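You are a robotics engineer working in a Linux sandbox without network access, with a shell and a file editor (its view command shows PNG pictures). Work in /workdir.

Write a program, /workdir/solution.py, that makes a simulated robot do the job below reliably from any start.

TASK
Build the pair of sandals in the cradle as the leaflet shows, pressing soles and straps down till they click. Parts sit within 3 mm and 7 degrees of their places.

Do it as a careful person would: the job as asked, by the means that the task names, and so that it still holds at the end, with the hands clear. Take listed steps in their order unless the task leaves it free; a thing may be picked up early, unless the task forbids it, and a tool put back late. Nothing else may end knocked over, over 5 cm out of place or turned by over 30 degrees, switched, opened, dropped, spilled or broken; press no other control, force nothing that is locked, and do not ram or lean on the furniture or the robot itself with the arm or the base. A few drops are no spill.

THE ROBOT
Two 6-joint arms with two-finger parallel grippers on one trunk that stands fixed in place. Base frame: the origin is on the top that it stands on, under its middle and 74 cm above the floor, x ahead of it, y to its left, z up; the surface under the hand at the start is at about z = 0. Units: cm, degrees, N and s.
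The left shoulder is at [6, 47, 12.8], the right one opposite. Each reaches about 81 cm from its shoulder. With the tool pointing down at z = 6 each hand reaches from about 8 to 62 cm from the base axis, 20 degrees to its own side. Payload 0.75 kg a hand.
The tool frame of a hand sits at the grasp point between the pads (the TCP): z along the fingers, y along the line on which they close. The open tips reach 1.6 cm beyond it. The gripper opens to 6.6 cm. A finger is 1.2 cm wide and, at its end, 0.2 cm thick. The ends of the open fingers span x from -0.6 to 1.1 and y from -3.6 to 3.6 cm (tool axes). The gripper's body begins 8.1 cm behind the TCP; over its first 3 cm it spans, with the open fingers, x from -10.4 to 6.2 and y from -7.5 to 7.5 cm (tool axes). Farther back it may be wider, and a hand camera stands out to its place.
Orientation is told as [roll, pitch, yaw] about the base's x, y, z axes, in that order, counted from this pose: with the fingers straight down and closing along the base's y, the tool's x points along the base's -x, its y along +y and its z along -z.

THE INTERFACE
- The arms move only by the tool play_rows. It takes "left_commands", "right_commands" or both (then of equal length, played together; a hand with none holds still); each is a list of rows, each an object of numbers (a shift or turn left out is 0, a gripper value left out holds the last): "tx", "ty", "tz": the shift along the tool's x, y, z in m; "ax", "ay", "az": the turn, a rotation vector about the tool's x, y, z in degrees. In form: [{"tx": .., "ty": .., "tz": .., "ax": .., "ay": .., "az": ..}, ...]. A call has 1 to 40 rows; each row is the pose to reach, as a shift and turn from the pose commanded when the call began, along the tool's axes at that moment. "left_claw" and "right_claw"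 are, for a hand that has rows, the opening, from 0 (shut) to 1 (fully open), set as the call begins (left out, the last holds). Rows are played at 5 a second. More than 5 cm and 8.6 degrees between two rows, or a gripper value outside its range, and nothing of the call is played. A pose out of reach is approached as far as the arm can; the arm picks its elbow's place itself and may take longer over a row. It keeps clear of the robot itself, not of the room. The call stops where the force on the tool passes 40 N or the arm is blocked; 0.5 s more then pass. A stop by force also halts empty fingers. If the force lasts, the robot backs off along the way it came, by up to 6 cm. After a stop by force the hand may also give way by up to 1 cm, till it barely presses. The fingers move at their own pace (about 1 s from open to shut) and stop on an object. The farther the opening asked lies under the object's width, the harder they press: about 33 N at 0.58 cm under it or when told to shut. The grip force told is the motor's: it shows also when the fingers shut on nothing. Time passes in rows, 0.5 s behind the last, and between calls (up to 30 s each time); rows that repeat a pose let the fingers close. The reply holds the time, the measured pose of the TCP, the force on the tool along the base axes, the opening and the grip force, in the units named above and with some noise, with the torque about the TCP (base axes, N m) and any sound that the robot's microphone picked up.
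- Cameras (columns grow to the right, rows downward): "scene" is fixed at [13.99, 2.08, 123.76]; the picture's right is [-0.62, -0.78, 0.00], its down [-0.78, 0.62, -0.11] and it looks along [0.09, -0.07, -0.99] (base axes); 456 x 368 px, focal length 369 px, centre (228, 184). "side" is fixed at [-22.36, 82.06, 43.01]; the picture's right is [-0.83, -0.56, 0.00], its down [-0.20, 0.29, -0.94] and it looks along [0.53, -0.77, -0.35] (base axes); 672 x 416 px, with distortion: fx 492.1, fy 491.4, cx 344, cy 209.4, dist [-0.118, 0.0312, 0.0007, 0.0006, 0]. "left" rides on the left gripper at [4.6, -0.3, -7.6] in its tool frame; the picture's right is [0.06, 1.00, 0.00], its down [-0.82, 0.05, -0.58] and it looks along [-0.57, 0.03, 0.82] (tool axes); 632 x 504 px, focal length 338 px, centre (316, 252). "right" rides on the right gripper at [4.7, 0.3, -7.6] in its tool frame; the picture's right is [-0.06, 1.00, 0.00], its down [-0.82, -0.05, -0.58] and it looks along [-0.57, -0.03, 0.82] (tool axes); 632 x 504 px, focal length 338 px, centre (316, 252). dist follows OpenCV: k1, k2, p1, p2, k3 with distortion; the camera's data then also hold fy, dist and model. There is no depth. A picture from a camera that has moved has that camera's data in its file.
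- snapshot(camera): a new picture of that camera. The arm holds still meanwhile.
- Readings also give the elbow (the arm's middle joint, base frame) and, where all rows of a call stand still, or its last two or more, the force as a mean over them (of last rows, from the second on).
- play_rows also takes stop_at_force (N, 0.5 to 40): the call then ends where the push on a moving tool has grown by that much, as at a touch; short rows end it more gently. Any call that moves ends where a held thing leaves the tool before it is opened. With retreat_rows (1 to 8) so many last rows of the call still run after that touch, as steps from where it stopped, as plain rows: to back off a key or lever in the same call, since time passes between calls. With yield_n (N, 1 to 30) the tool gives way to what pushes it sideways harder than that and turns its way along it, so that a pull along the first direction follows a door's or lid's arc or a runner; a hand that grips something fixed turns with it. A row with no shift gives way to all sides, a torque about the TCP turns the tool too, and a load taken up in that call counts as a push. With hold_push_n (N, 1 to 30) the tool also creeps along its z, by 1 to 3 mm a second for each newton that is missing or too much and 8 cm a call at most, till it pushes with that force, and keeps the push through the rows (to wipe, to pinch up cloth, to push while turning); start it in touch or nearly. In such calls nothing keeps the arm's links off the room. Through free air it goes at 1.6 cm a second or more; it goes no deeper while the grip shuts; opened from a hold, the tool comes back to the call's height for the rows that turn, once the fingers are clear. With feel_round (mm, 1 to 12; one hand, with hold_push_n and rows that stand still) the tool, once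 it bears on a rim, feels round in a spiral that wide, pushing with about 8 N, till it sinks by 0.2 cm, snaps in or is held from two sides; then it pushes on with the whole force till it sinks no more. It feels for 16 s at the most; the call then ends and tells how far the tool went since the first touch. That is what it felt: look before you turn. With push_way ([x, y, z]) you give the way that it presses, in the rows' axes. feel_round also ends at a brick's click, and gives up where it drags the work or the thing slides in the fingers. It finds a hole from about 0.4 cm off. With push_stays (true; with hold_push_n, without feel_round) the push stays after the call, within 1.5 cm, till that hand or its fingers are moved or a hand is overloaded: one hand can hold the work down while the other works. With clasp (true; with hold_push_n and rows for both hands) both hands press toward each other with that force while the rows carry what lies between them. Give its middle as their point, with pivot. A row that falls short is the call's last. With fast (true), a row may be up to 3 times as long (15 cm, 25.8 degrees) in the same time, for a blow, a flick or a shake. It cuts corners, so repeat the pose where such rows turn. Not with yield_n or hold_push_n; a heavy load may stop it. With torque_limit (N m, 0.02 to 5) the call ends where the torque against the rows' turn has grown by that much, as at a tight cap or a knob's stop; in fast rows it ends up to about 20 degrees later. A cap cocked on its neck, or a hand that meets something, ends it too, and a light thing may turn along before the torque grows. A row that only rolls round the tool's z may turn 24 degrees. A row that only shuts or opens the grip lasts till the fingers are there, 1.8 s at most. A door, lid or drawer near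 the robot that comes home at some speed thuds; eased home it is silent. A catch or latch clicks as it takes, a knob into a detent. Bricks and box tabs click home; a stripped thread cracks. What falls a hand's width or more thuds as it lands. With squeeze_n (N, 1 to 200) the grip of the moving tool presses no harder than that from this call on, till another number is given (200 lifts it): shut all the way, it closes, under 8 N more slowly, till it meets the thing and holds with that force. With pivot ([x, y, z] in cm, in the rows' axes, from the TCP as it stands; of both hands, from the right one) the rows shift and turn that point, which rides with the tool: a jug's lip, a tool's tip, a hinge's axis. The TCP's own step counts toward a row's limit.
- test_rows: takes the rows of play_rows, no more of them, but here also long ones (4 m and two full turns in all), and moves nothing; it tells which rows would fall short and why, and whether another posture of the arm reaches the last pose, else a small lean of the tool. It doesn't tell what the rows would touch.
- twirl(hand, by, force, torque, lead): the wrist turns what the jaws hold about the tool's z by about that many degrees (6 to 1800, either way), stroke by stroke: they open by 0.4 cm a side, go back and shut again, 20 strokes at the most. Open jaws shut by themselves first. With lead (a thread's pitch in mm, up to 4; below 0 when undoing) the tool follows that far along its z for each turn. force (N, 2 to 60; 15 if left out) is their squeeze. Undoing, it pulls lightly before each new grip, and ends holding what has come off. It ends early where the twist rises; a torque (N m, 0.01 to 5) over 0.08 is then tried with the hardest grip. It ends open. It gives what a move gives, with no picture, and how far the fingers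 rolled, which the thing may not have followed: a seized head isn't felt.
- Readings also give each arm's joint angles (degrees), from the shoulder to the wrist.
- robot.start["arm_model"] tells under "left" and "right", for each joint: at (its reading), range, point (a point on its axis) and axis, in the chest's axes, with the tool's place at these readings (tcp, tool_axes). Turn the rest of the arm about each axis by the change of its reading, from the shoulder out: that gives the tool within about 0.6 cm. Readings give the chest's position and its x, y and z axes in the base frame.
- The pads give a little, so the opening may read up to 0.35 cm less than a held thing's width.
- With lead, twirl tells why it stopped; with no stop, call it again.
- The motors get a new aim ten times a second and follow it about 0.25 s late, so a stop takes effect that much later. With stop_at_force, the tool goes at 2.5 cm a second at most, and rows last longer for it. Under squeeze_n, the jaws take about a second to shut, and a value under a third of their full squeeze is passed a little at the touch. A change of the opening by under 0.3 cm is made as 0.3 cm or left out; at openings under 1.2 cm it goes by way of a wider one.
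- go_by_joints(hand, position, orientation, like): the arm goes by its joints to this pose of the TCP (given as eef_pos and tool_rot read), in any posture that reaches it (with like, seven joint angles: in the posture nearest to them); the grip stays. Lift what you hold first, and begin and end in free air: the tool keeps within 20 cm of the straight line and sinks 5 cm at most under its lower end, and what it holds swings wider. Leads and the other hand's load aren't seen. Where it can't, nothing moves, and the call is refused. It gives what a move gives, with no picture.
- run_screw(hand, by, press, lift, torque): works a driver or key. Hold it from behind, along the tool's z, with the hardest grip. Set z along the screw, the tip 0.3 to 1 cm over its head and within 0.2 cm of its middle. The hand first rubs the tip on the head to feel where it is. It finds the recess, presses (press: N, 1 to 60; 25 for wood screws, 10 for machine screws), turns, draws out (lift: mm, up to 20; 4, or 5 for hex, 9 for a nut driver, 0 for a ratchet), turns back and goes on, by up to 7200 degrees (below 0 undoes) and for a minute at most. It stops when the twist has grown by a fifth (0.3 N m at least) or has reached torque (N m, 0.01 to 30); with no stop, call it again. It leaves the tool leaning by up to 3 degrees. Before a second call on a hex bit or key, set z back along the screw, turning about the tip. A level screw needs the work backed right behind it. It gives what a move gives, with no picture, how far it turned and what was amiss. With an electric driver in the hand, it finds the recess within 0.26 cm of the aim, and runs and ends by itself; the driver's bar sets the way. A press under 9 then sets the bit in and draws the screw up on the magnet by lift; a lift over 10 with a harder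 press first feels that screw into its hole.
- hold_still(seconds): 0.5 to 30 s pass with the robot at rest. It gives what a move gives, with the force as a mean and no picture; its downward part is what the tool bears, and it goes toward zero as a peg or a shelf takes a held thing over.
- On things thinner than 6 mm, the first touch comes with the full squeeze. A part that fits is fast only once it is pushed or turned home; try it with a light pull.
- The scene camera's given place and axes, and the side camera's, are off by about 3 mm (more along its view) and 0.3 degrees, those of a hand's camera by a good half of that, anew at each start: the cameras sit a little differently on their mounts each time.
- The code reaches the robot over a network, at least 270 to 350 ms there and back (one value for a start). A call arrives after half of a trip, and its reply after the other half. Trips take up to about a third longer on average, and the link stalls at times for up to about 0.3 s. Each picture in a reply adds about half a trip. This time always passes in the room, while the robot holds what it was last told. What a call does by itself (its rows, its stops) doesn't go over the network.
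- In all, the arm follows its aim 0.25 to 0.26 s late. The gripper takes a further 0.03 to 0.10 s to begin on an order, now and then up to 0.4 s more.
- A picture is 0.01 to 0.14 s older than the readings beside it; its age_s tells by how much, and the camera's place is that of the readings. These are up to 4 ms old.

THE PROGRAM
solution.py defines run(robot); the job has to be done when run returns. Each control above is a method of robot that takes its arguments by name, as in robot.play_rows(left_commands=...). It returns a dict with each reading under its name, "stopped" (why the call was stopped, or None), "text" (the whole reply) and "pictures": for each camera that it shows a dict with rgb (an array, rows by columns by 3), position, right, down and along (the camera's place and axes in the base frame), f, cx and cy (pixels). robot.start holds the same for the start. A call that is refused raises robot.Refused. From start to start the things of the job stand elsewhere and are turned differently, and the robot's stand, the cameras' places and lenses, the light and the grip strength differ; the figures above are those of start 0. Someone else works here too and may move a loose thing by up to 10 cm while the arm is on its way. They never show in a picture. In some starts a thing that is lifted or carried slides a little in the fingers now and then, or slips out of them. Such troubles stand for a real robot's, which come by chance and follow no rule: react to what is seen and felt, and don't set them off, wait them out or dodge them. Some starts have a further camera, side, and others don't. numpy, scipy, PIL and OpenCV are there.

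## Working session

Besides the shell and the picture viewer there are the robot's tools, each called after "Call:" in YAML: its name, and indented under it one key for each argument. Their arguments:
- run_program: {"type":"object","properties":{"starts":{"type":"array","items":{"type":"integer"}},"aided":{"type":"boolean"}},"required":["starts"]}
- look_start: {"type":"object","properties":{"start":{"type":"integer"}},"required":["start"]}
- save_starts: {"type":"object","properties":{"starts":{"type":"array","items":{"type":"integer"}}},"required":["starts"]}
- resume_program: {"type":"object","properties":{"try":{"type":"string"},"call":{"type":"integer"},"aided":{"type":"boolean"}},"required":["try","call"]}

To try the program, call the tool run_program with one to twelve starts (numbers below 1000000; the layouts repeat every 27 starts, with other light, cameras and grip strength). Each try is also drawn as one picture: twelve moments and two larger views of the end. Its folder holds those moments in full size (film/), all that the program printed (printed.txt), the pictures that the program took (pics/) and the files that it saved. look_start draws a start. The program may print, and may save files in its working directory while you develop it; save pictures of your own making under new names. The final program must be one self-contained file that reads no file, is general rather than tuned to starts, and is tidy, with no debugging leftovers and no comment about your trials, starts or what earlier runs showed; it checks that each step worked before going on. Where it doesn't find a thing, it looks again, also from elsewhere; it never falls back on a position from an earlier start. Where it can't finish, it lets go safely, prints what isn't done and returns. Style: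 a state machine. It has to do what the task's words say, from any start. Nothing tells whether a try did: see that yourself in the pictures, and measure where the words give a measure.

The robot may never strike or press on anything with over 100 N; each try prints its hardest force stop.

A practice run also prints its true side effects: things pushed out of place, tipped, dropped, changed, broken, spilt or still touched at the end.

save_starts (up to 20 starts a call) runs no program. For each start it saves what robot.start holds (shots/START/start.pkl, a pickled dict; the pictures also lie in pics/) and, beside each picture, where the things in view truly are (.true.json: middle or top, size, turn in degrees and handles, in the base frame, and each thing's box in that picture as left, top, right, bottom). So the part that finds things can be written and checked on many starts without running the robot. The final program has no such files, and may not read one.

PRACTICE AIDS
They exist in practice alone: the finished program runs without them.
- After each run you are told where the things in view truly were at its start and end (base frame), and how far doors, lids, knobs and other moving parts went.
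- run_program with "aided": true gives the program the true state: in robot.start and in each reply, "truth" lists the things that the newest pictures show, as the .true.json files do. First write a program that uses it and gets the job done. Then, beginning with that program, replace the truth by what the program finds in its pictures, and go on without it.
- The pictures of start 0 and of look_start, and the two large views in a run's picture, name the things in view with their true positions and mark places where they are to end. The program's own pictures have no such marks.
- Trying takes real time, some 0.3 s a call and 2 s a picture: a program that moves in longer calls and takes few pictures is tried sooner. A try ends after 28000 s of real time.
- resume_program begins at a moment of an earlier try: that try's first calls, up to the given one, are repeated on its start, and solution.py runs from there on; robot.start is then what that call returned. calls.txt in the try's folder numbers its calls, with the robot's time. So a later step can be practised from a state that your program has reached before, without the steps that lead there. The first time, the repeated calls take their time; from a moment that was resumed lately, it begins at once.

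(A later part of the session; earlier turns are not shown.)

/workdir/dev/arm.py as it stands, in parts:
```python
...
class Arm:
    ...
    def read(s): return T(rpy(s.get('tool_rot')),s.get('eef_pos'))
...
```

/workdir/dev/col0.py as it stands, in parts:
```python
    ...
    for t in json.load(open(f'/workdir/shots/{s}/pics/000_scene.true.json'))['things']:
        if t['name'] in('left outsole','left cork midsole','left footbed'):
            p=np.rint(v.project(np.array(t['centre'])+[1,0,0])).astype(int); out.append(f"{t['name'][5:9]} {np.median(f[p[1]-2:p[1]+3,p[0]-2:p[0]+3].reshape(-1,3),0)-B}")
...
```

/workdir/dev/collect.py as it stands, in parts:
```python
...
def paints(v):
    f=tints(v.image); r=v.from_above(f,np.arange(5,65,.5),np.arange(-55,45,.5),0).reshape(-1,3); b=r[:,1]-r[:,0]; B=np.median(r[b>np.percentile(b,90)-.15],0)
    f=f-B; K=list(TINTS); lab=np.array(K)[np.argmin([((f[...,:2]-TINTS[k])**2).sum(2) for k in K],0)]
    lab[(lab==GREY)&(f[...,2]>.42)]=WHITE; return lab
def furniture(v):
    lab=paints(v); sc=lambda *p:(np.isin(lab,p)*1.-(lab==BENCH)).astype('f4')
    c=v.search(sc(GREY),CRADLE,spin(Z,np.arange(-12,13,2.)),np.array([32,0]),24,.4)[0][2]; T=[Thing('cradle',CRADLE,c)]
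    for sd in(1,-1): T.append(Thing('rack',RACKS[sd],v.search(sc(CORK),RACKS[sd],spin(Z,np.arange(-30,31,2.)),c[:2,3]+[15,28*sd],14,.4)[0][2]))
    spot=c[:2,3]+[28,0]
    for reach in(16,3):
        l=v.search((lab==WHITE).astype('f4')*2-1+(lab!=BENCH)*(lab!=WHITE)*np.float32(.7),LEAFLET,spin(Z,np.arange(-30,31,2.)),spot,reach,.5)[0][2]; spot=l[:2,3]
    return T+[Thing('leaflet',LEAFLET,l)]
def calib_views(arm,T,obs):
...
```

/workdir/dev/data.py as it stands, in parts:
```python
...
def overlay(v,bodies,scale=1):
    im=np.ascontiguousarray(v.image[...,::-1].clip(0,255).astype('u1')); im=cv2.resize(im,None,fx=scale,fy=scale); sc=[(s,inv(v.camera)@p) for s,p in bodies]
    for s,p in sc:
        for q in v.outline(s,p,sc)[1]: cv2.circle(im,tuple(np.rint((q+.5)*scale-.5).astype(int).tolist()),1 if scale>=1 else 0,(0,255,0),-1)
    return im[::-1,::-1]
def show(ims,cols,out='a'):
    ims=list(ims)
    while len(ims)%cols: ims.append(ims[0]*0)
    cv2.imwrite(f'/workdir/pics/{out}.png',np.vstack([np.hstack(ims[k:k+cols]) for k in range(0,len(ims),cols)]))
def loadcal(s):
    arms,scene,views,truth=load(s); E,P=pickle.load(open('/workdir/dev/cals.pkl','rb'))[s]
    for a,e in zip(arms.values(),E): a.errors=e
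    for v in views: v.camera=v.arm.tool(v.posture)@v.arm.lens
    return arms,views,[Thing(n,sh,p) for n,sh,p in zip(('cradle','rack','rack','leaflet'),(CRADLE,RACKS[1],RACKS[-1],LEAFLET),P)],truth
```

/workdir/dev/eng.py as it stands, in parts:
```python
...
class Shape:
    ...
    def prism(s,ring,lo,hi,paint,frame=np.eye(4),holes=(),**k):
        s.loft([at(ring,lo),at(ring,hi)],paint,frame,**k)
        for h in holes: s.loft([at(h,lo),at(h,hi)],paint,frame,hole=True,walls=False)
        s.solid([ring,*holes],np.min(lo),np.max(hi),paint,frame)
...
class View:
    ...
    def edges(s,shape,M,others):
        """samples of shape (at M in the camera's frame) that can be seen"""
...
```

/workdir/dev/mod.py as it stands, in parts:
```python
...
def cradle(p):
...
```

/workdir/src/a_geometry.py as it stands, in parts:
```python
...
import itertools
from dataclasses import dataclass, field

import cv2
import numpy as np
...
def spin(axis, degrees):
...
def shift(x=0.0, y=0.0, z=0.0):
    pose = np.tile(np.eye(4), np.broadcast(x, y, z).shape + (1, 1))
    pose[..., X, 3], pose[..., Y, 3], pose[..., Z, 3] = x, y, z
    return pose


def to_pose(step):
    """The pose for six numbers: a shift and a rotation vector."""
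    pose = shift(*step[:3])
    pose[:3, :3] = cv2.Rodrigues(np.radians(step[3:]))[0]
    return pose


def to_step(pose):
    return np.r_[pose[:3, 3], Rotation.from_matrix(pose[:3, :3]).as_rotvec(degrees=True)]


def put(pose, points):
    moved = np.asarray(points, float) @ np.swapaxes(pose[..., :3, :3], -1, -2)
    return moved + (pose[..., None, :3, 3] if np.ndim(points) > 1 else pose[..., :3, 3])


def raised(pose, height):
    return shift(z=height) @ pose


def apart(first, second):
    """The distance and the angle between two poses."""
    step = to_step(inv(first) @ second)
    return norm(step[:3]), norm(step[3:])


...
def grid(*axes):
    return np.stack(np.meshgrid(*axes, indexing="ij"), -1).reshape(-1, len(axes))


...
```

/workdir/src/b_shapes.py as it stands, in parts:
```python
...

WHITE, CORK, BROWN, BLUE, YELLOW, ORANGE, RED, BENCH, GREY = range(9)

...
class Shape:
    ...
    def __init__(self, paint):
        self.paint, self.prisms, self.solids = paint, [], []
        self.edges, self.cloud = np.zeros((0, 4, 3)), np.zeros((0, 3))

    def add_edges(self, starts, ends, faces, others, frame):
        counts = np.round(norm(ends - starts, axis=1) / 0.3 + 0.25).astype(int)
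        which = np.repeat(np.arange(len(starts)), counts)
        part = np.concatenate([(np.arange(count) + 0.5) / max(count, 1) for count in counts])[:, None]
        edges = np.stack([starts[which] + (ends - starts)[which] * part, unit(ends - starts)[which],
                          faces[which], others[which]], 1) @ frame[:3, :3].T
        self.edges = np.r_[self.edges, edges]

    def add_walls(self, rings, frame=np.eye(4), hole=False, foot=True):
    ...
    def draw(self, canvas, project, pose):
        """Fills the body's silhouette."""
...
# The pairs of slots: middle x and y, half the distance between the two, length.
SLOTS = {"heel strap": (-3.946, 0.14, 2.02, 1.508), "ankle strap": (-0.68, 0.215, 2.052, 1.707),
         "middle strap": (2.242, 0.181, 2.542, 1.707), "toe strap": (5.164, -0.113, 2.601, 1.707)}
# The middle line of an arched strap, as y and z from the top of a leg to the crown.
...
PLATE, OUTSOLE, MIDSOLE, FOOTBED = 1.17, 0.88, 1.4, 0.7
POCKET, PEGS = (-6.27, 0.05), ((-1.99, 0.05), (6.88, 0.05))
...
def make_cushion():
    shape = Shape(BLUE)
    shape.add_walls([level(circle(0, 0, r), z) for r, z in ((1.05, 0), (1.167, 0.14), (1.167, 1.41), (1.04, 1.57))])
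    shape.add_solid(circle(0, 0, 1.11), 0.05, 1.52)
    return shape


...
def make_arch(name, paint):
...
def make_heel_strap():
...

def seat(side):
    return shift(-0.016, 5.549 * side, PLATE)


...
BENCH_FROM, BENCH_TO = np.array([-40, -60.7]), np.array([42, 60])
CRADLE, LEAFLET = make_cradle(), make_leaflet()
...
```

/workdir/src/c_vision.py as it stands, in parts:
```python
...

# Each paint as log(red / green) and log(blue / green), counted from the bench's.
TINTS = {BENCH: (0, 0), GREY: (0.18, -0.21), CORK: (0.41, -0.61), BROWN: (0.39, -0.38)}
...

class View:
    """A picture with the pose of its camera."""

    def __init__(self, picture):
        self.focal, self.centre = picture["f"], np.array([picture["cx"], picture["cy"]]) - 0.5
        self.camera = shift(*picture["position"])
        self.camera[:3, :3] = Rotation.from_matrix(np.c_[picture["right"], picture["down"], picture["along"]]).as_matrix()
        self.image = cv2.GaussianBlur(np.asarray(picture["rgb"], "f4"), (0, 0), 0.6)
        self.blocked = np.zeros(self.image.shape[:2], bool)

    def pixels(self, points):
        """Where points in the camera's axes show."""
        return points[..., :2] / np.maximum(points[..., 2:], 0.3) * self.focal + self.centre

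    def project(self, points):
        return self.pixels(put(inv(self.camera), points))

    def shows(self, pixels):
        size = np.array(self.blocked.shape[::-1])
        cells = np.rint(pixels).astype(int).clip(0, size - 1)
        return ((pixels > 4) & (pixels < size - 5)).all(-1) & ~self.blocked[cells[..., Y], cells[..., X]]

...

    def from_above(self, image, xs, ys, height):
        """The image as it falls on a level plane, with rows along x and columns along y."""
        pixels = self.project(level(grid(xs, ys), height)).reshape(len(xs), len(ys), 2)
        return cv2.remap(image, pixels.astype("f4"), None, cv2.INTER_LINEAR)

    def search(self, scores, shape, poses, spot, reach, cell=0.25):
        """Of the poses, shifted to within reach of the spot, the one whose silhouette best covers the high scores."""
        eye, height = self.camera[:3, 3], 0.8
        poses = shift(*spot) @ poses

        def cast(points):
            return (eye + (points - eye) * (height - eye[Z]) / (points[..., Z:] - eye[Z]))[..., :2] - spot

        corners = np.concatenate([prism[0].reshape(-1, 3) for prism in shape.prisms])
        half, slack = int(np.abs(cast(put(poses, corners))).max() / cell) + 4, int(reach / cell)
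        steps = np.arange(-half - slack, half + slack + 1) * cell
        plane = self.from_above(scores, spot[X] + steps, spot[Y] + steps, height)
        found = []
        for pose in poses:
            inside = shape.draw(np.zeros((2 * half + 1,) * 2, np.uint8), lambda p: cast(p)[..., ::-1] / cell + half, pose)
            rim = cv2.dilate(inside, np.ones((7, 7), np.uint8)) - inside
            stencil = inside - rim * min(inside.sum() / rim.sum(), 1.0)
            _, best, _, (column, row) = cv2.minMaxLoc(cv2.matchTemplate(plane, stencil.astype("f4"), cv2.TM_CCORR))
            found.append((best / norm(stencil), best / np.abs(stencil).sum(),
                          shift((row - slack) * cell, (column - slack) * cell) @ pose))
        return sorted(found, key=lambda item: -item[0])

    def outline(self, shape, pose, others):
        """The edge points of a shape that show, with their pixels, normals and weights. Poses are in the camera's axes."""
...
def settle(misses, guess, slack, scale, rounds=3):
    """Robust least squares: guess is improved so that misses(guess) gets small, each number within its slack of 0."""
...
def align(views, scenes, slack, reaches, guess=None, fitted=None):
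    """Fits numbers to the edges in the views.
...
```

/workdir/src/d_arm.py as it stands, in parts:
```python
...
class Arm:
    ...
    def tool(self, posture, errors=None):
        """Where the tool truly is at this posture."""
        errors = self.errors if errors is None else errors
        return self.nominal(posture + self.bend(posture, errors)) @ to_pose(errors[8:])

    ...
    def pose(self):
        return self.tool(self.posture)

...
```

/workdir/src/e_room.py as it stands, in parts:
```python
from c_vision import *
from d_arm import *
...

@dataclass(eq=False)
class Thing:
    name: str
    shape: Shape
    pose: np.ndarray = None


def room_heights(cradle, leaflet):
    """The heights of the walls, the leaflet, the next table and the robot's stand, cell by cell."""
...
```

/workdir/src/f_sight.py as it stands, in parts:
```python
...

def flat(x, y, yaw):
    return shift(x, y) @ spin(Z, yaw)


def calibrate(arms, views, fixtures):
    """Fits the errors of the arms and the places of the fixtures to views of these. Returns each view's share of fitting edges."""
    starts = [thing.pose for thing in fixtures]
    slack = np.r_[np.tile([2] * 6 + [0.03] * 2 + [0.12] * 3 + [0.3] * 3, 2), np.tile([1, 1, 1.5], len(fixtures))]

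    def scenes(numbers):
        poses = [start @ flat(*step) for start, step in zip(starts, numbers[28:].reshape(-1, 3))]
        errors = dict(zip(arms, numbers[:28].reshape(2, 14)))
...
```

View /workdir/pics/a.png

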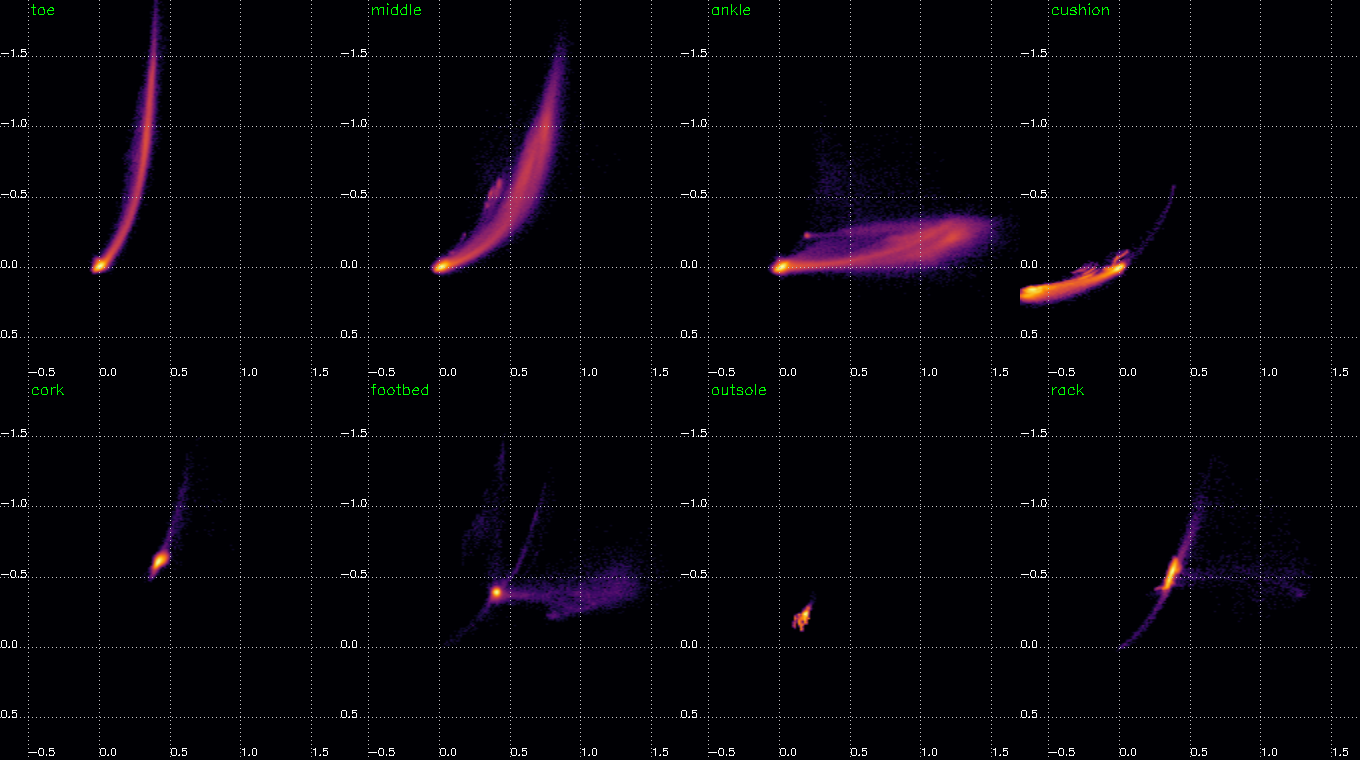

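```bash
cd /workdir; python3 - <<'E'
p='/workdir/src/c_vision.py'; s=open(p).read()
a=s.index('# Each paint as'); b=s.index('class View:')
s=s[:a]+'''# Each paint, from light to shade, as log(red / green) and log(blue / green) counted from the bench's.
TINTS = {BENCH: [(0, 0), (0.25, -0.02)], GREY: [(0.16, -0.18), (0.2, -0.26)], BLUE: [(-0.28, 0.07), (-0.6, 0.18)],
         BROWN: [(0.39, -0.37), (0.43, -0.41)], CORK: [(0.39, -0.55), (0.43, -0.64), (0.5, -0.85), (0.56, -1.1), (0.62, -1.35)],
         YELLOW: [(0.25, -0.58), (0.31, -0.8), (0.35, -1.1), (0.38, -1.5)],
         ORANGE: [(0.58, -0.48), (0.62, -0.68), (0.7, -0.9), (0.77, -1.15), (0.85, -1.5)],
         RED: [(0.6, -0.08), (0.68, -0.3), (0.9, -0.35), (1.1, -0.2), (1.3, -0.45)]}
TINT_STEPS = np.arange(-2, 2, 0.02)
PAINT_TABLE = np.array(list(TINTS), np.uint8)[np.argmin(
    [norm(grid(TINT_STEPS, TINT_STEPS)[:, None] - shades, axis=2).min(1) for shades in TINTS.values()], 0)].reshape(200, 200)


def tints(image):
    logs = np.log(image + 6)
    return np.dstack([logs[..., 0] - logs[..., 1], logs[..., 2] - logs[..., 1], logs.mean(2)])


def bench_tint(views):
    """The tint and the brightness of the bench, which is the bluest large thing in these views."""
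    samples = np.concatenate([tints(view.image)[~view.blocked][::23] for view in views])
    blueness = samples[:, 1] - samples[:, 0]
    return np.median(samples[blueness > np.percentile(blueness, 93) - 0.15], 0)


'''+s[b:]
s=s.replace('''    def pixels(self''','''    def find_paints(self, bench):
        relative = tints(self.image) - bench
        cells = np.rint((relative[..., :2] - TINT_STEPS[0]) / 0.02).astype(int).clip(0, len(TINT_STEPS) - 1)
        self.paints = PAINT_TABLE[cells[..., 0], cells[..., 1]]
        self.paints[(self.paints == GREY) & (relative[..., 2] > 0.25)] = WHITE
        self.paints[relative[..., 2] < -1.7] = GREY

    def pixels(self''',1)
open(p,'w').write(s)
E
cat >> dev/data.py <<'E'
PAL=np.array([(255,255,255),(100,180,230),(40,70,130),(255,160,0),(0,255,255),(0,110,255),(0,0,255),(90,50,20),(90,90,90),(0,0,0)],'u1')
def paint_all(arms,views):
    for a in arms.values():
        V=[v for v in views if v.arm is a]; a.tint=bench_tint(V)
        for v in V: v.find_paints(a.tint)
def labels(v,scale): return cv2.resize(PAL[np.where(v.blocked,9,v.paints)],None,fx=scale,fy=scale,interpolation=cv2.INTER_AREA)[::-1,::-1]
E
cat > /tmp/t.py <<'E'
import sys; sys.path.insert(0,'/workdir/dev')
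from data import *
ims=[]
for s,ids in((3,(5,11)),(8,(28,30)),(12,(8,14)),(23,(12,31))):
    arms,views,T,truth=loadcal(s); paint_all(arms,views)
    for i in ids: ims+=[overlay(views[i],[],.6),labels(views[i],.6)]
show(ims,4)
E
python3 /tmp/t.py
```

```text
(no output)
```

View /workdir/pics/a.png

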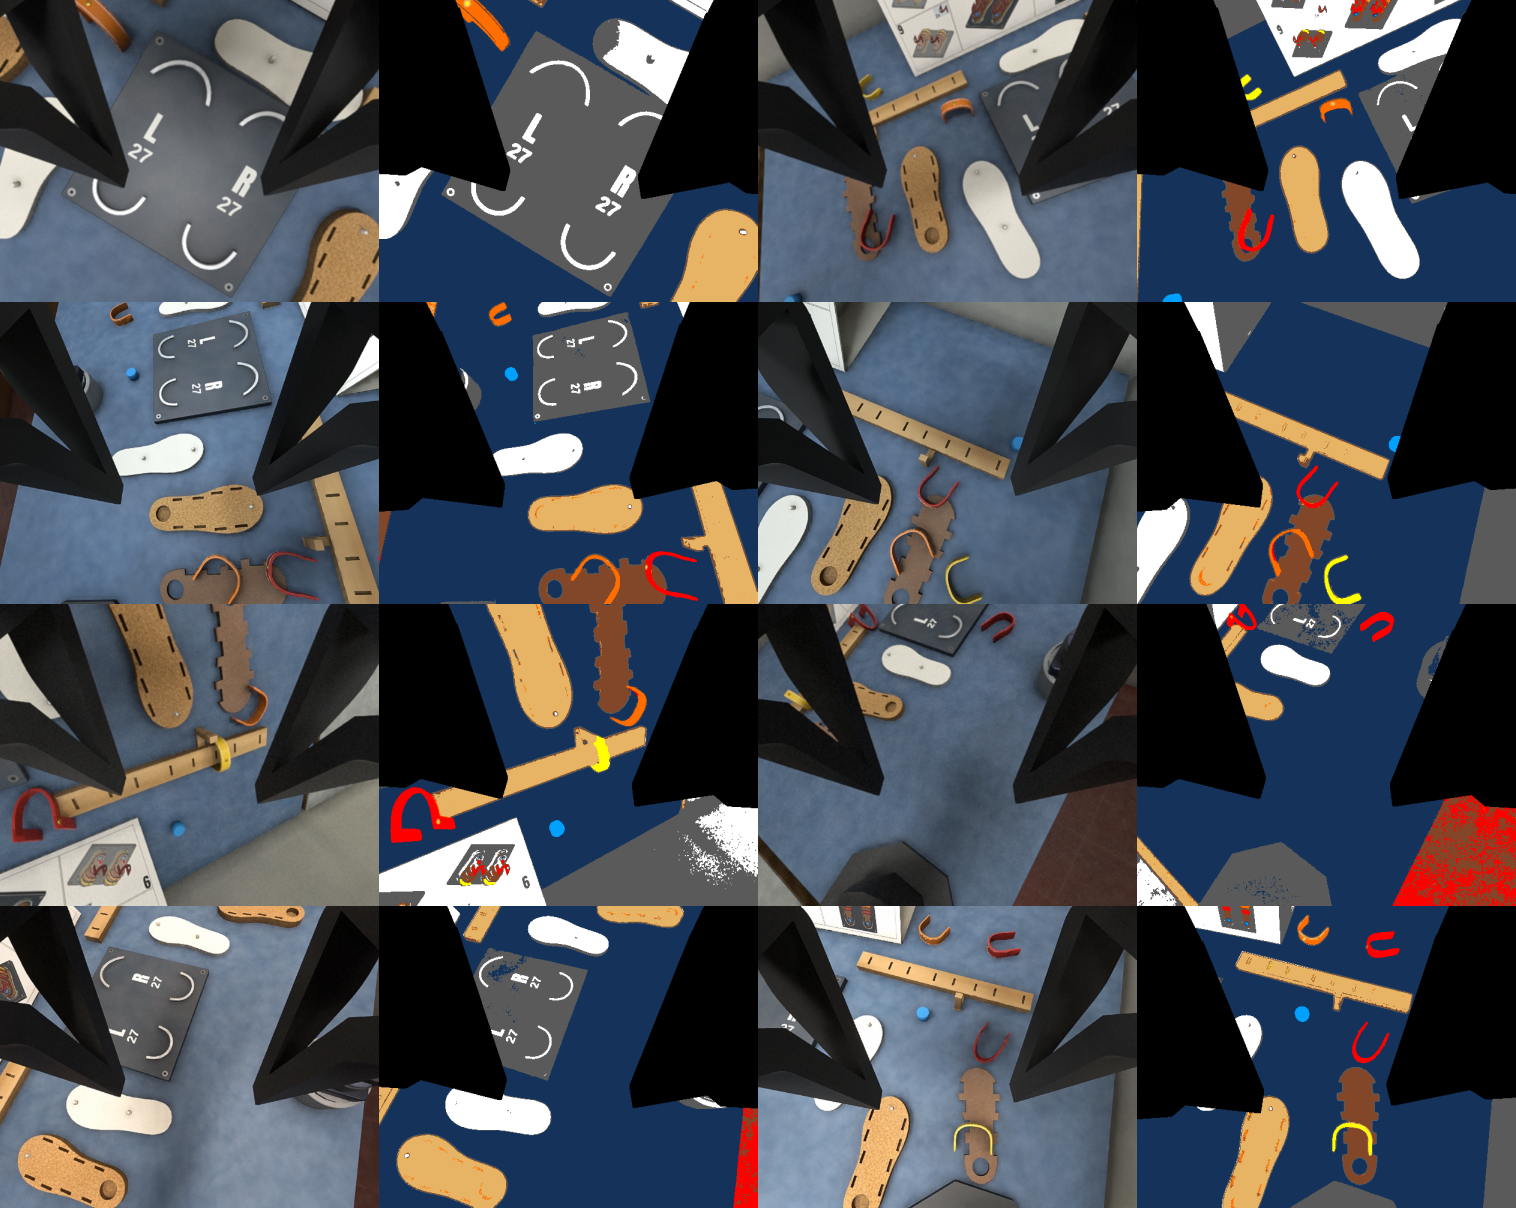

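```bash
cd /workdir; python3 - <<'E'
p='/workdir/src/b_shapes.py'; s=open(p).read()
s=s.replace("WHITE, CORK, BROWN, BLUE, YELLOW, ORANGE, RED, BENCH, GREY = range(9)","WHITE, CORK, BROWN, BLUE, YELLOW, ORANGE, RED, BENCH, GREY, UNSEEN = range(10)")
s=s.replace('''        self.edges, self.cloud = np.zeros((0, 4, 3)), np.zeros((0, 3))
''','''        self.edges, self.cloud = np.zeros((0, 4, 3)), np.zeros((0, 3))

    @cached_property
    def corners(self):
        return np.concatenate([ring.reshape(-1, 3) for prism in self.prisms for ring in prism])

    @cached_property
    def middle(self):
        return (self.corners.min(0) + self.corners.max(0)) / 2
''')
s=s.replace('''def seat(side):''','''def resting(shape, *turns):
    """Poses of a shape that lies on a level top, turned these ways, with its middle over the origin."""
    poses = [turn @ shift(*-shape.middle) for turn in turns]
    return [raised(pose, -put(pose, shape.corners)[:, Z].min()) for pose in poses]


def seat(side):''')
open(p,'w').write(s)
p='/workdir/src/a_geometry.py'; s=open(p).read()
s=s.replace("from dataclasses import dataclass, field\n","from dataclasses import dataclass, field\nfrom functools import cached_property\n")
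s=s.replace('''def apart(''','''def flat(x, y, yaw):
    return shift(x, y) @ spin(Z, yaw)


def nudged(pose, step, pivot):
    """The pose shifted and turned by a step in the outer axes, about a point given in its own."""
    centre = shift(*put(pose, pivot))
    return centre @ to_pose(step) @ inv(centre) @ pose


def apart(''')
open(p,'w').write(s)
p='/workdir/src/c_vision.py'; s=open(p).read()
s=s.replace('''        corners = np.concatenate([prism[0].reshape(-1, 3) for prism in shape.prisms])
        half, slack = int(np.abs(cast(put(poses, corners))).max() / cell) + 4, int(reach / cell)''','''        half, slack = int(np.abs(cast(put(poses, shape.corners))).max() / cell) + 4, int(reach / cell)''')
s=s.replace('''        eye, height = self.camera[:3, 3], 0.8
        poses = shift(*spot) @ poses
''','''        eye, height = self.camera[:3, 3], spot[Z] + 0.8
        poses = shift(*spot) @ poses
''').replace("[..., :2] - spot\n","[..., :2] - spot[:2]\n")
s=s.replace('''    def from_above(self''','''    def silhouette(self, shape, pose, margin=0):
        mask = np.zeros(self.blocked.shape, np.uint8)
        seen = put(inv(self.camera) @ pose, shape.corners)
        if seen[:, Z].max() > 2 and (np.abs(self.pixels(seen) - self.centre) < 900).all(1).any():
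            shape.draw(mask, self.project, pose)
        return cv2.dilate(mask, np.ones((2 * margin + 1,) * 2, np.uint8)) > 0

    def spot(self, pixels, height):
        """Where the pixels lie on a level plane."""
        rays = np.concatenate([(pixels - self.centre) / self.focal, np.ones_like(pixels[..., :1])], -1) @ self.camera[:3, :3].T
        return self.camera[:3, 3] + rays * (height - self.camera[Z, 3]) / np.minimum(rays[..., Z:], -1e-3)

    def from_above(self''',1)
open(p,'w').write(s)
p='/workdir/src/f_sight.py'; s=open(p).read()
s=s.replace('''def flat(x, y, yaw):
    return shift(x, y) @ spin(Z, yaw)


''','')
open(p,'w').write(s)
E
cat > src/e_kinds.py <<'E'
from c_vision import *
# ------------------------------------------------------------------ the parts


@dataclass(eq=False)
class Kind:
    name: str
    shapes: dict  # by side: 1 is left, -1 right
    rests: list  # the turns in which it can lie
    turns: np.ndarray  # the turns that leave it the same
    place: tuple  # where it belongs on the left sandal
    entry: float  # how far above its place it first touches
    squeeze: float

    @property
    def paint(self):
        return self.shapes[1].paint

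    @property
    def handed(self):
        return self.shapes[1] is not self.shapes[-1]

    def goal(self, side):
        """Where it belongs, in the cradle's axes."""
        return seat(side) @ shift(*np.multiply(self.place, [1, side, 1]))


SAME = np.eye(4)[None]
STRAP_FOOT = OUTSOLE + MIDSOLE - 0.96


def sole(name, make, height, entry, squeeze):
    return Kind(name, {side: make(side) for side in (1, -1)}, [np.eye(4)], SAME, (0, 0, height), entry, squeeze)


def cushion():
    return Kind("heel cushion", dict.fromkeys((1, -1), make_cushion()), [np.eye(4), spin(Y, 90)],
                spin(Z, np.arange(0, 360, 15)), (*POCKET, OUTSOLE + MIDSOLE - 0.87), 0.87, 15)


def strap(name, shape, rests, turns):
    return Kind(name, dict.fromkeys((1, -1), shape), rests, turns, (*SLOTS[name][:2], STRAP_FOOT), 1.66, 20)


def arched(name, paint):
    return strap(name, make_arch(name, paint), [spin(Y, 90), np.eye(4)], spin(Z, [0, 180]))


KINDS = [sole("outsole", make_outsole, 0, 0.5, 12), sole("cork midsole", make_midsole, OUTSOLE, 0.75, 25), cushion(),
         sole("footbed", make_footbed, OUTSOLE + MIDSOLE, 0.7, 13),
         arched("toe strap", YELLOW), arched("middle strap", ORANGE), arched("ankle strap", RED),
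         strap("heel strap", make_heel_strap(), [spin(Y, -45), spin(X, 180), spin(X, 90), spin(X, -90), spin(Y, 90)], SAME)]


@dataclass(eq=False)
class Thing:
    shape: Shape
    pose: np.ndarray
    kind: Kind = None
    side: int = 0

    @property
    def middle(self):
        return put(self.pose, self.shape.middle)
E
python3 - <<'E'
p='/workdir/src/e_room.py'; s=open(p).read()
s=s.replace('''@dataclass(eq=False)
class Thing:
    name: str
    shape: Shape
    pose: np.ndarray = None


''','').replace("from c_vision import *","from e_kinds import *")
open(p,'w').write(s)
import re
for p in ('/workdir/dev/collect.py','/workdir/dev/data.py'):
    s=open(p).read()
    s=s.replace("Thing('cradle',","Thing(").replace("Thing('rack',","Thing(").replace("Thing('leaflet',","Thing(").replace("Thing(n,sh,p)","Thing(sh,p)")
    s=s.replace("np.array([32,0]),24","np.array([32,0,0]),24").replace("c[:2,3]+[15,28*sd]","c[:3,3]+[15,28*sd,0]").replace("spot=c[:2,3]+[28,0]","spot=c[:3,3]+[28,0,0]").replace("spot=l[:2,3]","spot=l[:3,3]")
    open(p,'w').write(s)
E
cat > src/g_bench.py <<'E'
from f_sight import *
# ------------------------------------------------------- what is on the bench


def evidence(view, paint):
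    """For each pixel: 1 where the paint shows, -1 where something shows that would lie behind it, else 0."""
    table = np.zeros(UNSEEN + 1, "f4")
    table[[BENCH, WHITE, CORK, BROWN]], table[GREY], table[paint] = -1, -(paint != WHITE) * 0.5, 1
    return table[view.paints]


class Witnesses:
    """The views that best show one spot, asked about a thing of one paint."""

    def __init__(self, views, spot, paint, others, count=6):
        def worth(view):
            near = view.shows(view.project(spot + grid([-2, 0, 2], [-2, 0, 2], [0.5]))).mean()
            return near * (put(inv(view.camera), spot)[Z] > 3) / norm(view.camera[:3, 3] - spot)

        self.views = sorted((view for view in views if worth(view) > 0.006), key=worth, reverse=True)[:count]
        self.scores, self.distances = [], []
        for view in self.views:
            scores = evidence(view, paint)
            self.distances.append(cv2.distanceTransform((scores < 1).astype(np.uint8), cv2.DIST_L2, 5))
            for other in others:
                if other.shape.paint == paint:
                    scores[view.silhouette(other.shape, other.pose, 2)] = 0
            self.scores.append(scores)

    def votes(self, shape, pose):
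        """How many square centimetres of the silhouettes speak for the shape being there, and how many against."""
        votes = np.zeros(2)
        for view, scores in zip(self.views, self.scores):
            inside = cv2.erode(view.silhouette(shape, pose).astype(np.uint8), np.ones((2, 2), np.uint8))
            seen = scores[inside > 0] * (put(inv(view.camera) @ pose, shape.middle)[Z] / view.focal) ** 2
            votes += seen.clip(0).sum(), -seen.clip(None, 0).sum()
        return votes

    def contain(self, shape, pose, slack=(2, 2, 1, 15, 15, 25)):
        """Moves the shape till it lies within its paint in all the views."""
        points = shape.edges[::len(shape.edges) // 130 + 1]
        points = points[:, 0] - 0.05 * (points[:, 2] + points[:, 3])
        backs = [inv(view.camera) for view in self.views]

        def misses(step):
            placed, errors, weights = nudged(pose, step, shape.middle), [], []
            for view, back, scores, distances in zip(self.views, backs, self.scores, self.distances):
                seen = put(back @ placed, points)
                pixels = view.pixels(seen).astype("f4")[None]
                errors.append(cv2.remap(distances, pixels, None, cv2.INTER_LINEAR)[0] * seen[:, Z] / view.focal)
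                weights.append(cv2.remap(scores, pixels, None, cv2.INTER_NEAREST)[0] != 0)
            return np.concatenate(errors), 60.0 * np.concatenate(weights)

        step = np.zeros(6)
        for scale in (4, 1.5, 0.6, 0.3):
            step = settle(misses, step, np.array(slack, float), scale, 2)
        return nudged(pose, step, shape.middle)


def trace(view, shape, pose, others=(), slack=(0.4, 0.4, 0.3, 3, 3, 6), reaches=(6, 4, 2, 2)):
    """Lays the edges of a shape on those in one view. Returns its pose and how many edge points show and fit."""
    back = inv(view.camera)
    rest = [(other.shape, back @ other.pose) for other in others]
    step, counts = align([view], lambda step: [[(shape, back @ nudged(pose, step, shape.middle)), *rest]], slack, reaches, fitted=1)
    return nudged(pose, step, shape.middle), counts[0]


class Bench:
    """Where the fixtures, the loose parts and the parts that are built in are."""

    def __init__(self, fixtures):
        self.cradle, *self.racks, self.leaflet = fixtures
        self.loose, self.built = [], []

    @property
    def things(self):
        return [self.cradle, *self.racks, *self.built, *self.loose]

    def near(self, spot, reach, but=None):
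        return [thing for thing in self.things if thing is not but
                and norm(put(thing.pose, thing.shape.cloud[::9]) - spot, axis=1).min() < reach]

    def holds(self, points, margin=0.0):
        local = put(inv(self.cradle.pose), points)[..., :2]
        return ((local > BENCH_FROM - margin) & (local < BENCH_TO + margin)).all(-1)

    def read(self, view):
        """Labels the view's paints, leaving out what is not on the bench."""
        view.find_paints(view.arm.tint)
        rows, columns = view.paints.shape
        coarse = grid(np.arange(0.5, rows, 2), np.arange(0.5, columns, 2))[:, ::-1]
        beyond = ~self.holds(view.spot(coarse, 0), 1.5).reshape((rows + 1) // 2, -1).repeat(2, 0).repeat(2, 1)
        view.paints[beyond[:rows, :columns] | view.blocked | view.silhouette(LEAFLET, self.leaflet.pose, 4)] = UNSEEN

    def blobs(self, views, paint, least):
        """The patches of a paint, the largest first, each with its view, its pixels and its area."""
        found = []
        for view in views:
            mask = cv2.morphologyEx((view.paints == paint).astype(np.uint8), cv2.MORPH_OPEN, np.ones((2, 2), np.uint8))
            for thing in self.things:
                if thing.shape.paint == paint or paint == WHITE and thing is self.cradle:
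                    mask[view.silhouette(thing.shape, thing.pose, 4)] = 0
            count, labels, stats, centres = cv2.connectedComponentsWithStats(mask)
            for k in np.flatnonzero(stats[1:, cv2.CC_STAT_AREA] > 60) + 1:
                depth = put(inv(view.camera), view.spot(centres[k], 0.8))[Z]
                area = stats[k, cv2.CC_STAT_AREA] * (depth / view.focal) ** 2
                if area > least and norm(view.spot(centres[k], 0.8) - view.camera[:3, 3]) < 58:
                    found.append((area / depth, view, np.argwhere(labels == k)[:, ::-1]))
        return [item[1:] for item in sorted(found, key=lambda item: -item[0])]

    def guesses(self, view, pixels, kinds, witnesses, tilts):
        """The ways in which parts of these kinds could make a patch, with their votes, the best first."""
        centre = pixels.mean(0)
        under = [put(thing.pose, thing.shape.corners)[:, Z].max() for thing in (self.cradle, *self.built)
                 if thing.shape.paint in (GREY, WHITE, CORK, BROWN) and view.silhouette(thing.shape, thing.pose)[tuple(pixels.T[::-1])].any()]
        spot = view.spot(centre, max(under, default=0) + 0.8) - [0, 0, 0.8]
        found = []
        for kind in kinds:
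            shape = kind.shapes[1]
            size = np.ptp(shape.corners, axis=0).max()
            for rest in resting(shape, *[tilt @ turn for turn in kind.rests for tilt in tilts]):
                yaws = spin(Z, np.arange(0, 360, 6 if kind.handed else 12))
                matches = view.search(witnesses.scores[witnesses.views.index(view)] if view in witnesses.views else evidence(view, kind.paint),
                                      shape, yaws @ rest, spot, 0.5 * size, 0.3 if kind.handed else 0.16)
                other = next(match for match in matches if apart(match[2], matches[0][2])[1] > 80)
                found += [(match[0] * (0.3 if kind.handed else 0.16), kind, match[2]) for match in (matches[0], other)]
        found.sort(key=lambda item: -item[0])
        fitted = [(kind, witnesses.contain(kind.shapes[1], pose)) for strength, kind, pose in found[:8] if strength > 0.55 * found[0][0]]
        voted = [(witnesses.votes(kind.shapes[1], pose), kind, pose) for kind, pose in fitted]
        return sorted(voted, key=lambda item: 2 * item[0][1] - item[0][0])
E
cat > /tmp/t.py <<'E'
import sys; sys.path.insert(0,'/workdir/dev')
from data import *
from g_bench import *
for s in eval(sys.argv[1]):
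    arms,views,T,truth=loadcal(s); paint_all(arms,views); t0=time.time(); B=Bench(T); print('start',s)
    for v in views: B.read(v)
    for paint in (WHITE,CORK,BROWN,BLUE,YELLOW,ORANGE,RED):
        kinds=[k for k in KINDS if k.paint==paint]; new=[]
        for v,px in B.blobs(views,paint,14 if kinds[0].handed else 1.2):
            if any(v.silhouette(t.shape,t.pose,4)[tuple(px.T[::-1])].mean()>.6 for t in new): continue
            W=Witnesses(views,v.spot(px.mean(0),.8),paint,B.things); g=B.guesses(v,px,kinds,W,SAME)
            if not g: print('  none'); continue
            (pro,con),kind,pose=g[0]; th=Thing(kind.shapes[1],pose,kind); t=min((t for t in truth if kind.name in t['name']),key=lambda t:norm(t['centre']-th.middle))
            share=pro/(pro+con+1e-6); tilt=np.degrees(np.arccos(pose[2,2]))
            if len(sys.argv)>2 or share<.88 or norm((th.middle-t['centre'])[:2])>.5 or abs(tilt-t['tilt'])>5: print(f"  {kind.name:13} {len(W.views)} {pro:.0f} {share:.2f}",th.middle-t['centre'],f"tilt {tilt:.0f}/{t['tilt']}",[f'{k.name[:2]}{a[0]-2*a[1]:.0f}' for a,k,_ in g[:5]])
            if share>.75: new.append(th); B.loose.append(th)
    print('  found',len(B.loose),round(time.time()-t0,1))
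E
python3 /tmp/t.py [3] v
```

```text
start 3
  outsole       6 363 1.00 [ 0.06  0.14 -0.29] tilt 25/0 ['ou360', 'ou279']
  outsole       6 475 1.00 [-0.23  0.01  0.04] tilt 6/0 ['ou474', 'ou329']
  cork midsole  6 452 0.97 [ 0.18 -0.14 -0.41] tilt 25/0 ['co428', 'co321']
  cork midsole  6 459 0.96 [-0.22  0.17 -0.04] tilt 5/0 ['co425', 'co317']
  cork midsole  5 31 1.00 [ 3.71 38.07  0.05] tilt 9/0 ['co31', 'co28']
  cork midsole  5 8 0.96 [-5.62 37.61  0.67] tilt 18/0 ['co8', 'co-68']
  cork midsole  3 13 1.00 [13.19 38.21 -0.05] tilt 8/0 ['co13', 'co10']
  footbed       6 319 0.98 [-0.32  0.03 -0.03] tilt 6/0 ['fo307', 'fo50']
  footbed       6 308 0.95 [ 0.05 -0.15 -0.3 ] tilt 22/0 ['fo278', 'fo53']
  footbed       6 46 0.13 [17.55  9.69  0.29] tilt 19/0 ['fo-591', 'fo-606']
  footbed       6 46 0.16 [16.26 -0.6   1.12] tilt 28/0 ['fo-439', 'fo-455']
  heel cushion  5 27 0.99 [0.22 0.04 0.01] tilt 1/0 ['he26', 'he26', 'he22', 'he22']
  heel cushion  6 28 0.85 [-0.41  0.01  0.12] tilt 27/0 ['he18', 'he18', 'he18', 'he17']
  toe strap     5 45 0.96 [ 0.03 -0.04 -0.21] tilt 96/95 ['to41', 'to17', 'to-18', 'to-18']
  toe strap     6 47 0.97 [-0.17  0.28  0.18] tilt 89/90 ['to44', 'to4']
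  middle strap  6 52 0.80 [-0.21  0.16  0.13] tilt 1/0 ['mi26', 'mi25']
  middle strap  6 52 0.89 [0.1  0.14 0.08] tilt 2/0 ['mi38', 'mi38']
  heel strap    6 84 0.96 [-0.34  0.28 -0.01] tilt 34/30 ['he77', 'he-10', 'an-22', 'he-28', 'an-48']
  heel strap    6 85 0.96 [ 0.19  0.28 -0.18] tilt 46/45 ['he78', 'he17']
  ankle strap   6 60 0.95 [0.21 0.07 0.11] tilt 88/90 ['an54', 'he-4', 'an-7', 'he-14', 'he-83']
  ankle strap   4 15 0.64 [-47.02  19.85   0.07] tilt 94/90 ['an-2', 'an-3', 'he-4', 'he-4', 'an-5']
  heel strap    4 12 0.69 [-66.5    0.01   1.64] tilt 91/45 ['he1', 'he1', 'he1', 'he0', 'he-1']
  heel strap    3 8 0.54 [-52.92   4.59   0.88] tilt 92/30 ['he-6', 'he-9', 'an-44', 'he-44', 'he-47']
  ankle strap   6 50 0.94 [-0.24  0.06  0.11] tilt 87/84 ['an44', 'he-3', 'he-7', 'an-14', 'he-35']
  heel strap    5 13 0.36 [-53.58  -2.19  -1.16] tilt 114/30 ['he-34', 'he-40', 'he-43', 'he-44', 'an-51']
  ankle strap   1 5 0.86 [-35.39 -39.68   0.07] tilt 86/84 ['an4', 'he3', 'he3', 'an3', 'he2']
  ankle strap   3 8 0.79 [-35.78 -12.01  -0.45] tilt 103/84 ['an4', 'he2', 'an2', 'an2', 'he1']
  heel strap    5 1 0.14 [-52.41  -9.42  -1.15] tilt 54/30 ['he-14', 'an-16', 'he-22', 'he-27', 'he-40']
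  heel strap    4 0 0.12 [-54.48  -7.97   0.65] tilt 93/30 ['he-6', 'he-35', 'an-39', 'an-42', 'he-57']
  ankle strap   2 6 0.96 [-35.71 -16.75  -0.43] tilt 90/84 ['an6', 'he3', 'an3', 'he3', 'an2']
  ankle strap   2 0 0.00 [-34.66 -19.92   2.5 ] tilt 38/84 ['an0', 'an-0', 'he-4', 'he-4', 'he-5']
  heel strap    5 10 0.44 [-50.84  -0.11   1.38] tilt 53/30 ['he-15', 'he-32', 'he-38', 'an-40', 'an-40']
  heel strap    4 1 0.36 [-63.98   7.56   4.58] tilt 130/45 ['he-3', 'he-4', 'he-7', 'he-8', 'an-13']
  heel strap    3 2 0.11 [-32.17  30.01 -10.58] tilt 97/30 ['he-30', 'an-35', 'an-35', 'he-40', 'he-52']
  ankle strap   3 1 0.14 [-13.5   32.24 -13.  ] tilt 142/84 ['an-14', 'an-16', 'an-21', 'he-28', 'he-28']
  found 22 8.9
```

```bash
cd /workdir; cat > /tmp/c.py <<'E'
import sys; sys.path.insert(0,'/workdir/dev')
from data import *
def resid(views,T):
    out=[]
    for v in views:
        B=[(t.shape,t.pose) for t in T[:3]]
        x,n=align([v],lambda x:[[(s,inv(v.camera@to_pose(x))@p) for s,p in B]],[.2,.2,.2,.5,.5,.5],(6,4,2))
        if n[0,0]<150: continue
        pts=np.concatenate([put(p,v.outline(s,inv(v.camera)@p,[])[0]) for s,p in B]); d=v.pixels(put(inv(v.camera@to_pose(x)),pts))-v.project(pts)
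        out.append((v.tag=='cal',np.sqrt((d**2).sum(1).mean())))
    out=np.array(out); return [np.percentile(out[out[:,0]==k,1],[50,100]) for k in(1,0)]
import f_sight
out={}
for s in (3,1,15,16):
    arms,views,T,truth=loadcal(s); A=list(arms.values()); print(s,resid(views,T))
    fixtures=T[:3]; starts=[t.pose for t in fixtures]
    for sl in ([2]*6+[.03]*2+[.12]*3+[.3]*3,[2]*6+[.1]*2+[.3]*3+[1]*3):
        slack=np.r_[np.tile(sl,2),np.tile([1,1,1.5],3)]
        def scenes(numbers):
            poses=[st@flat(*x) for st,x in zip(starts,numbers[28:].reshape(-1,3))]; errors=dict(zip(A,numbers[:28].reshape(2,14)))
            backs=[inv(v.arm.tool(v.posture,errors[v.arm])@v.arm.lens) for v in views]
            return [[(t.shape,b@p) for t,p in zip(fixtures,poses)] for b in backs]
        t0=time.time(); g,c=align(views,scenes,slack,(6,3,2),np.r_[A[0].errors,A[1].errors,np.zeros(9)])
        for a,e in zip(A,g[:28].reshape(2,14)): a.errors=e
        for t,st,x in zip(fixtures,starts,g[28:].reshape(-1,3)): t.pose=st@flat(*x)
        for v in views: v.camera=v.arm.tool(v.posture)@v.arm.lens
        print('  ',resid(views,T),to_step(T[0].pose)[[0,1,5]],round(time.time()-t0,1)); print('    ',A[0].errors,'\n    ',A[1].errors)
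E
python3 /tmp/c.py
```

```text
3 [array([0.41, 1.57]), array([0.65, 1.65])]
   [array([0.48, 1.54]), array([0.43, 0.87])] [32.06 -2.93  0.31] 5.6
     [ 0.46  0.26 -0.66 -0.72  2.39 -2.22  0.02  0.05 -0.04  0.14 -0.11  0.27 -0.07 -0.05] 
     [ 0.79  0.17 -0.25 -1.73 -0.1  -0.9   0.01  0.02  0.07  0.09 -0.16 -0.14  0.03 -0.02]
   [array([0.5 , 1.54]), array([0.38, 0.87])] [32.05 -2.93  0.31] 5.7
     [ 0.46  0.29 -0.43 -0.73  2.4  -1.82  0.02  0.09 -0.02  0.15 -0.12  0.29 -0.1  -0.44] 
     [ 0.79  0.19 -0.2  -1.73 -0.1  -0.74  0.01  0.03  0.08  0.08 -0.16 -0.14  0.03 -0.18]
1 [array([0.62, 1.92]), array([0.99, 1.68])]
   [array([0.78, 2.08]), array([0.76, 1.38])] [31.95 -3.13 -0.17] 5.5
     [ 1.19 -0.44  0.02 -3.72  0.71 -1.9   0.    0.06  0.13  0.15 -0.07 -0.   -0.07 -0.04] 
     [-0.62  0.16 -0.68  1.24  1.65 -1.4   0.02 -0.01  0.12 -0.06 -0.18 -0.06 -0.02 -0.03]
   [array([0.74, 2.07]), array([0.59, 1.38])] [31.93 -3.11 -0.16] 5.6
     [ 1.21 -0.35  0.48 -3.75  0.75 -1.54  0.    0.15  0.16  0.17 -0.06  0.   -0.13 -0.38] 
     [-0.6   0.17 -0.71  1.24  1.65 -1.15  0.02 -0.01  0.12 -0.07 -0.18 -0.06 -0.02 -0.28]
15 [array([0.54, 1.59]), array([1.01, 3.53])]
   [array([0.59, 3.32]), array([0.41, 1.04])] [32.6  -3.    0.43] 5.9
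     [ 1.15 -0.43  0.11 -2.11  0.22  0.2   0.    0.03  0.01 -0.06 -0.08  0.03  0.01  0.  ] 
     [ 1.39 -0.22  0.5  -3.1  -3.13 -0.09 -0.02  0.04  0.04 -0.02 -0.28 -0.02 -0.   -0.  ]
   [array([0.64, 3.46]), array([0.43, 0.97])] [32.6  -2.99  0.42] 5.6
     [ 1.15 -0.44  0.32 -2.11  0.22  0.17  0.    0.07  0.01 -0.05 -0.09  0.03  0.01  0.03] 
     [ 1.39 -0.27  0.78 -3.07 -3.14 -0.08 -0.02  0.08  0.03 -0.02 -0.29  0.04  0.03 -0.01]
16 [array([0.38, 0.96]), array([1.12, 2.09])]
   [array([0.54, 1.26]), array([0.34, 0.79])] [31.99 -3.   -0.39] 5.8
     [-0.37 -0.45  0.22  0.43 -0.38 -2.04 -0.01  0.02  0.02 -0.03 -0.08 -0.06 -0.16 -0.05] 
     [-1.07 -0.21 -0.05  1.95  1.69 -1.05 -0.01  0.03  0.05  0.02 -0.18 -0.11  0.14 -0.02]
   [array([0.54, 1.25]), array([0.38, 0.74])] [31.99 -3.   -0.4 ] 5.5
     [-0.38 -0.43  0.25  0.44 -0.37 -1.67 -0.01  0.03  0.02 -0.03 -0.09 -0.05 -0.16 -0.42] 
     [-1.08 -0.18  0.06  1.95  1.7  -0.87 -0.01  0.05  0.07  0.02 -0.19 -0.11  0.13 -0.22]
```

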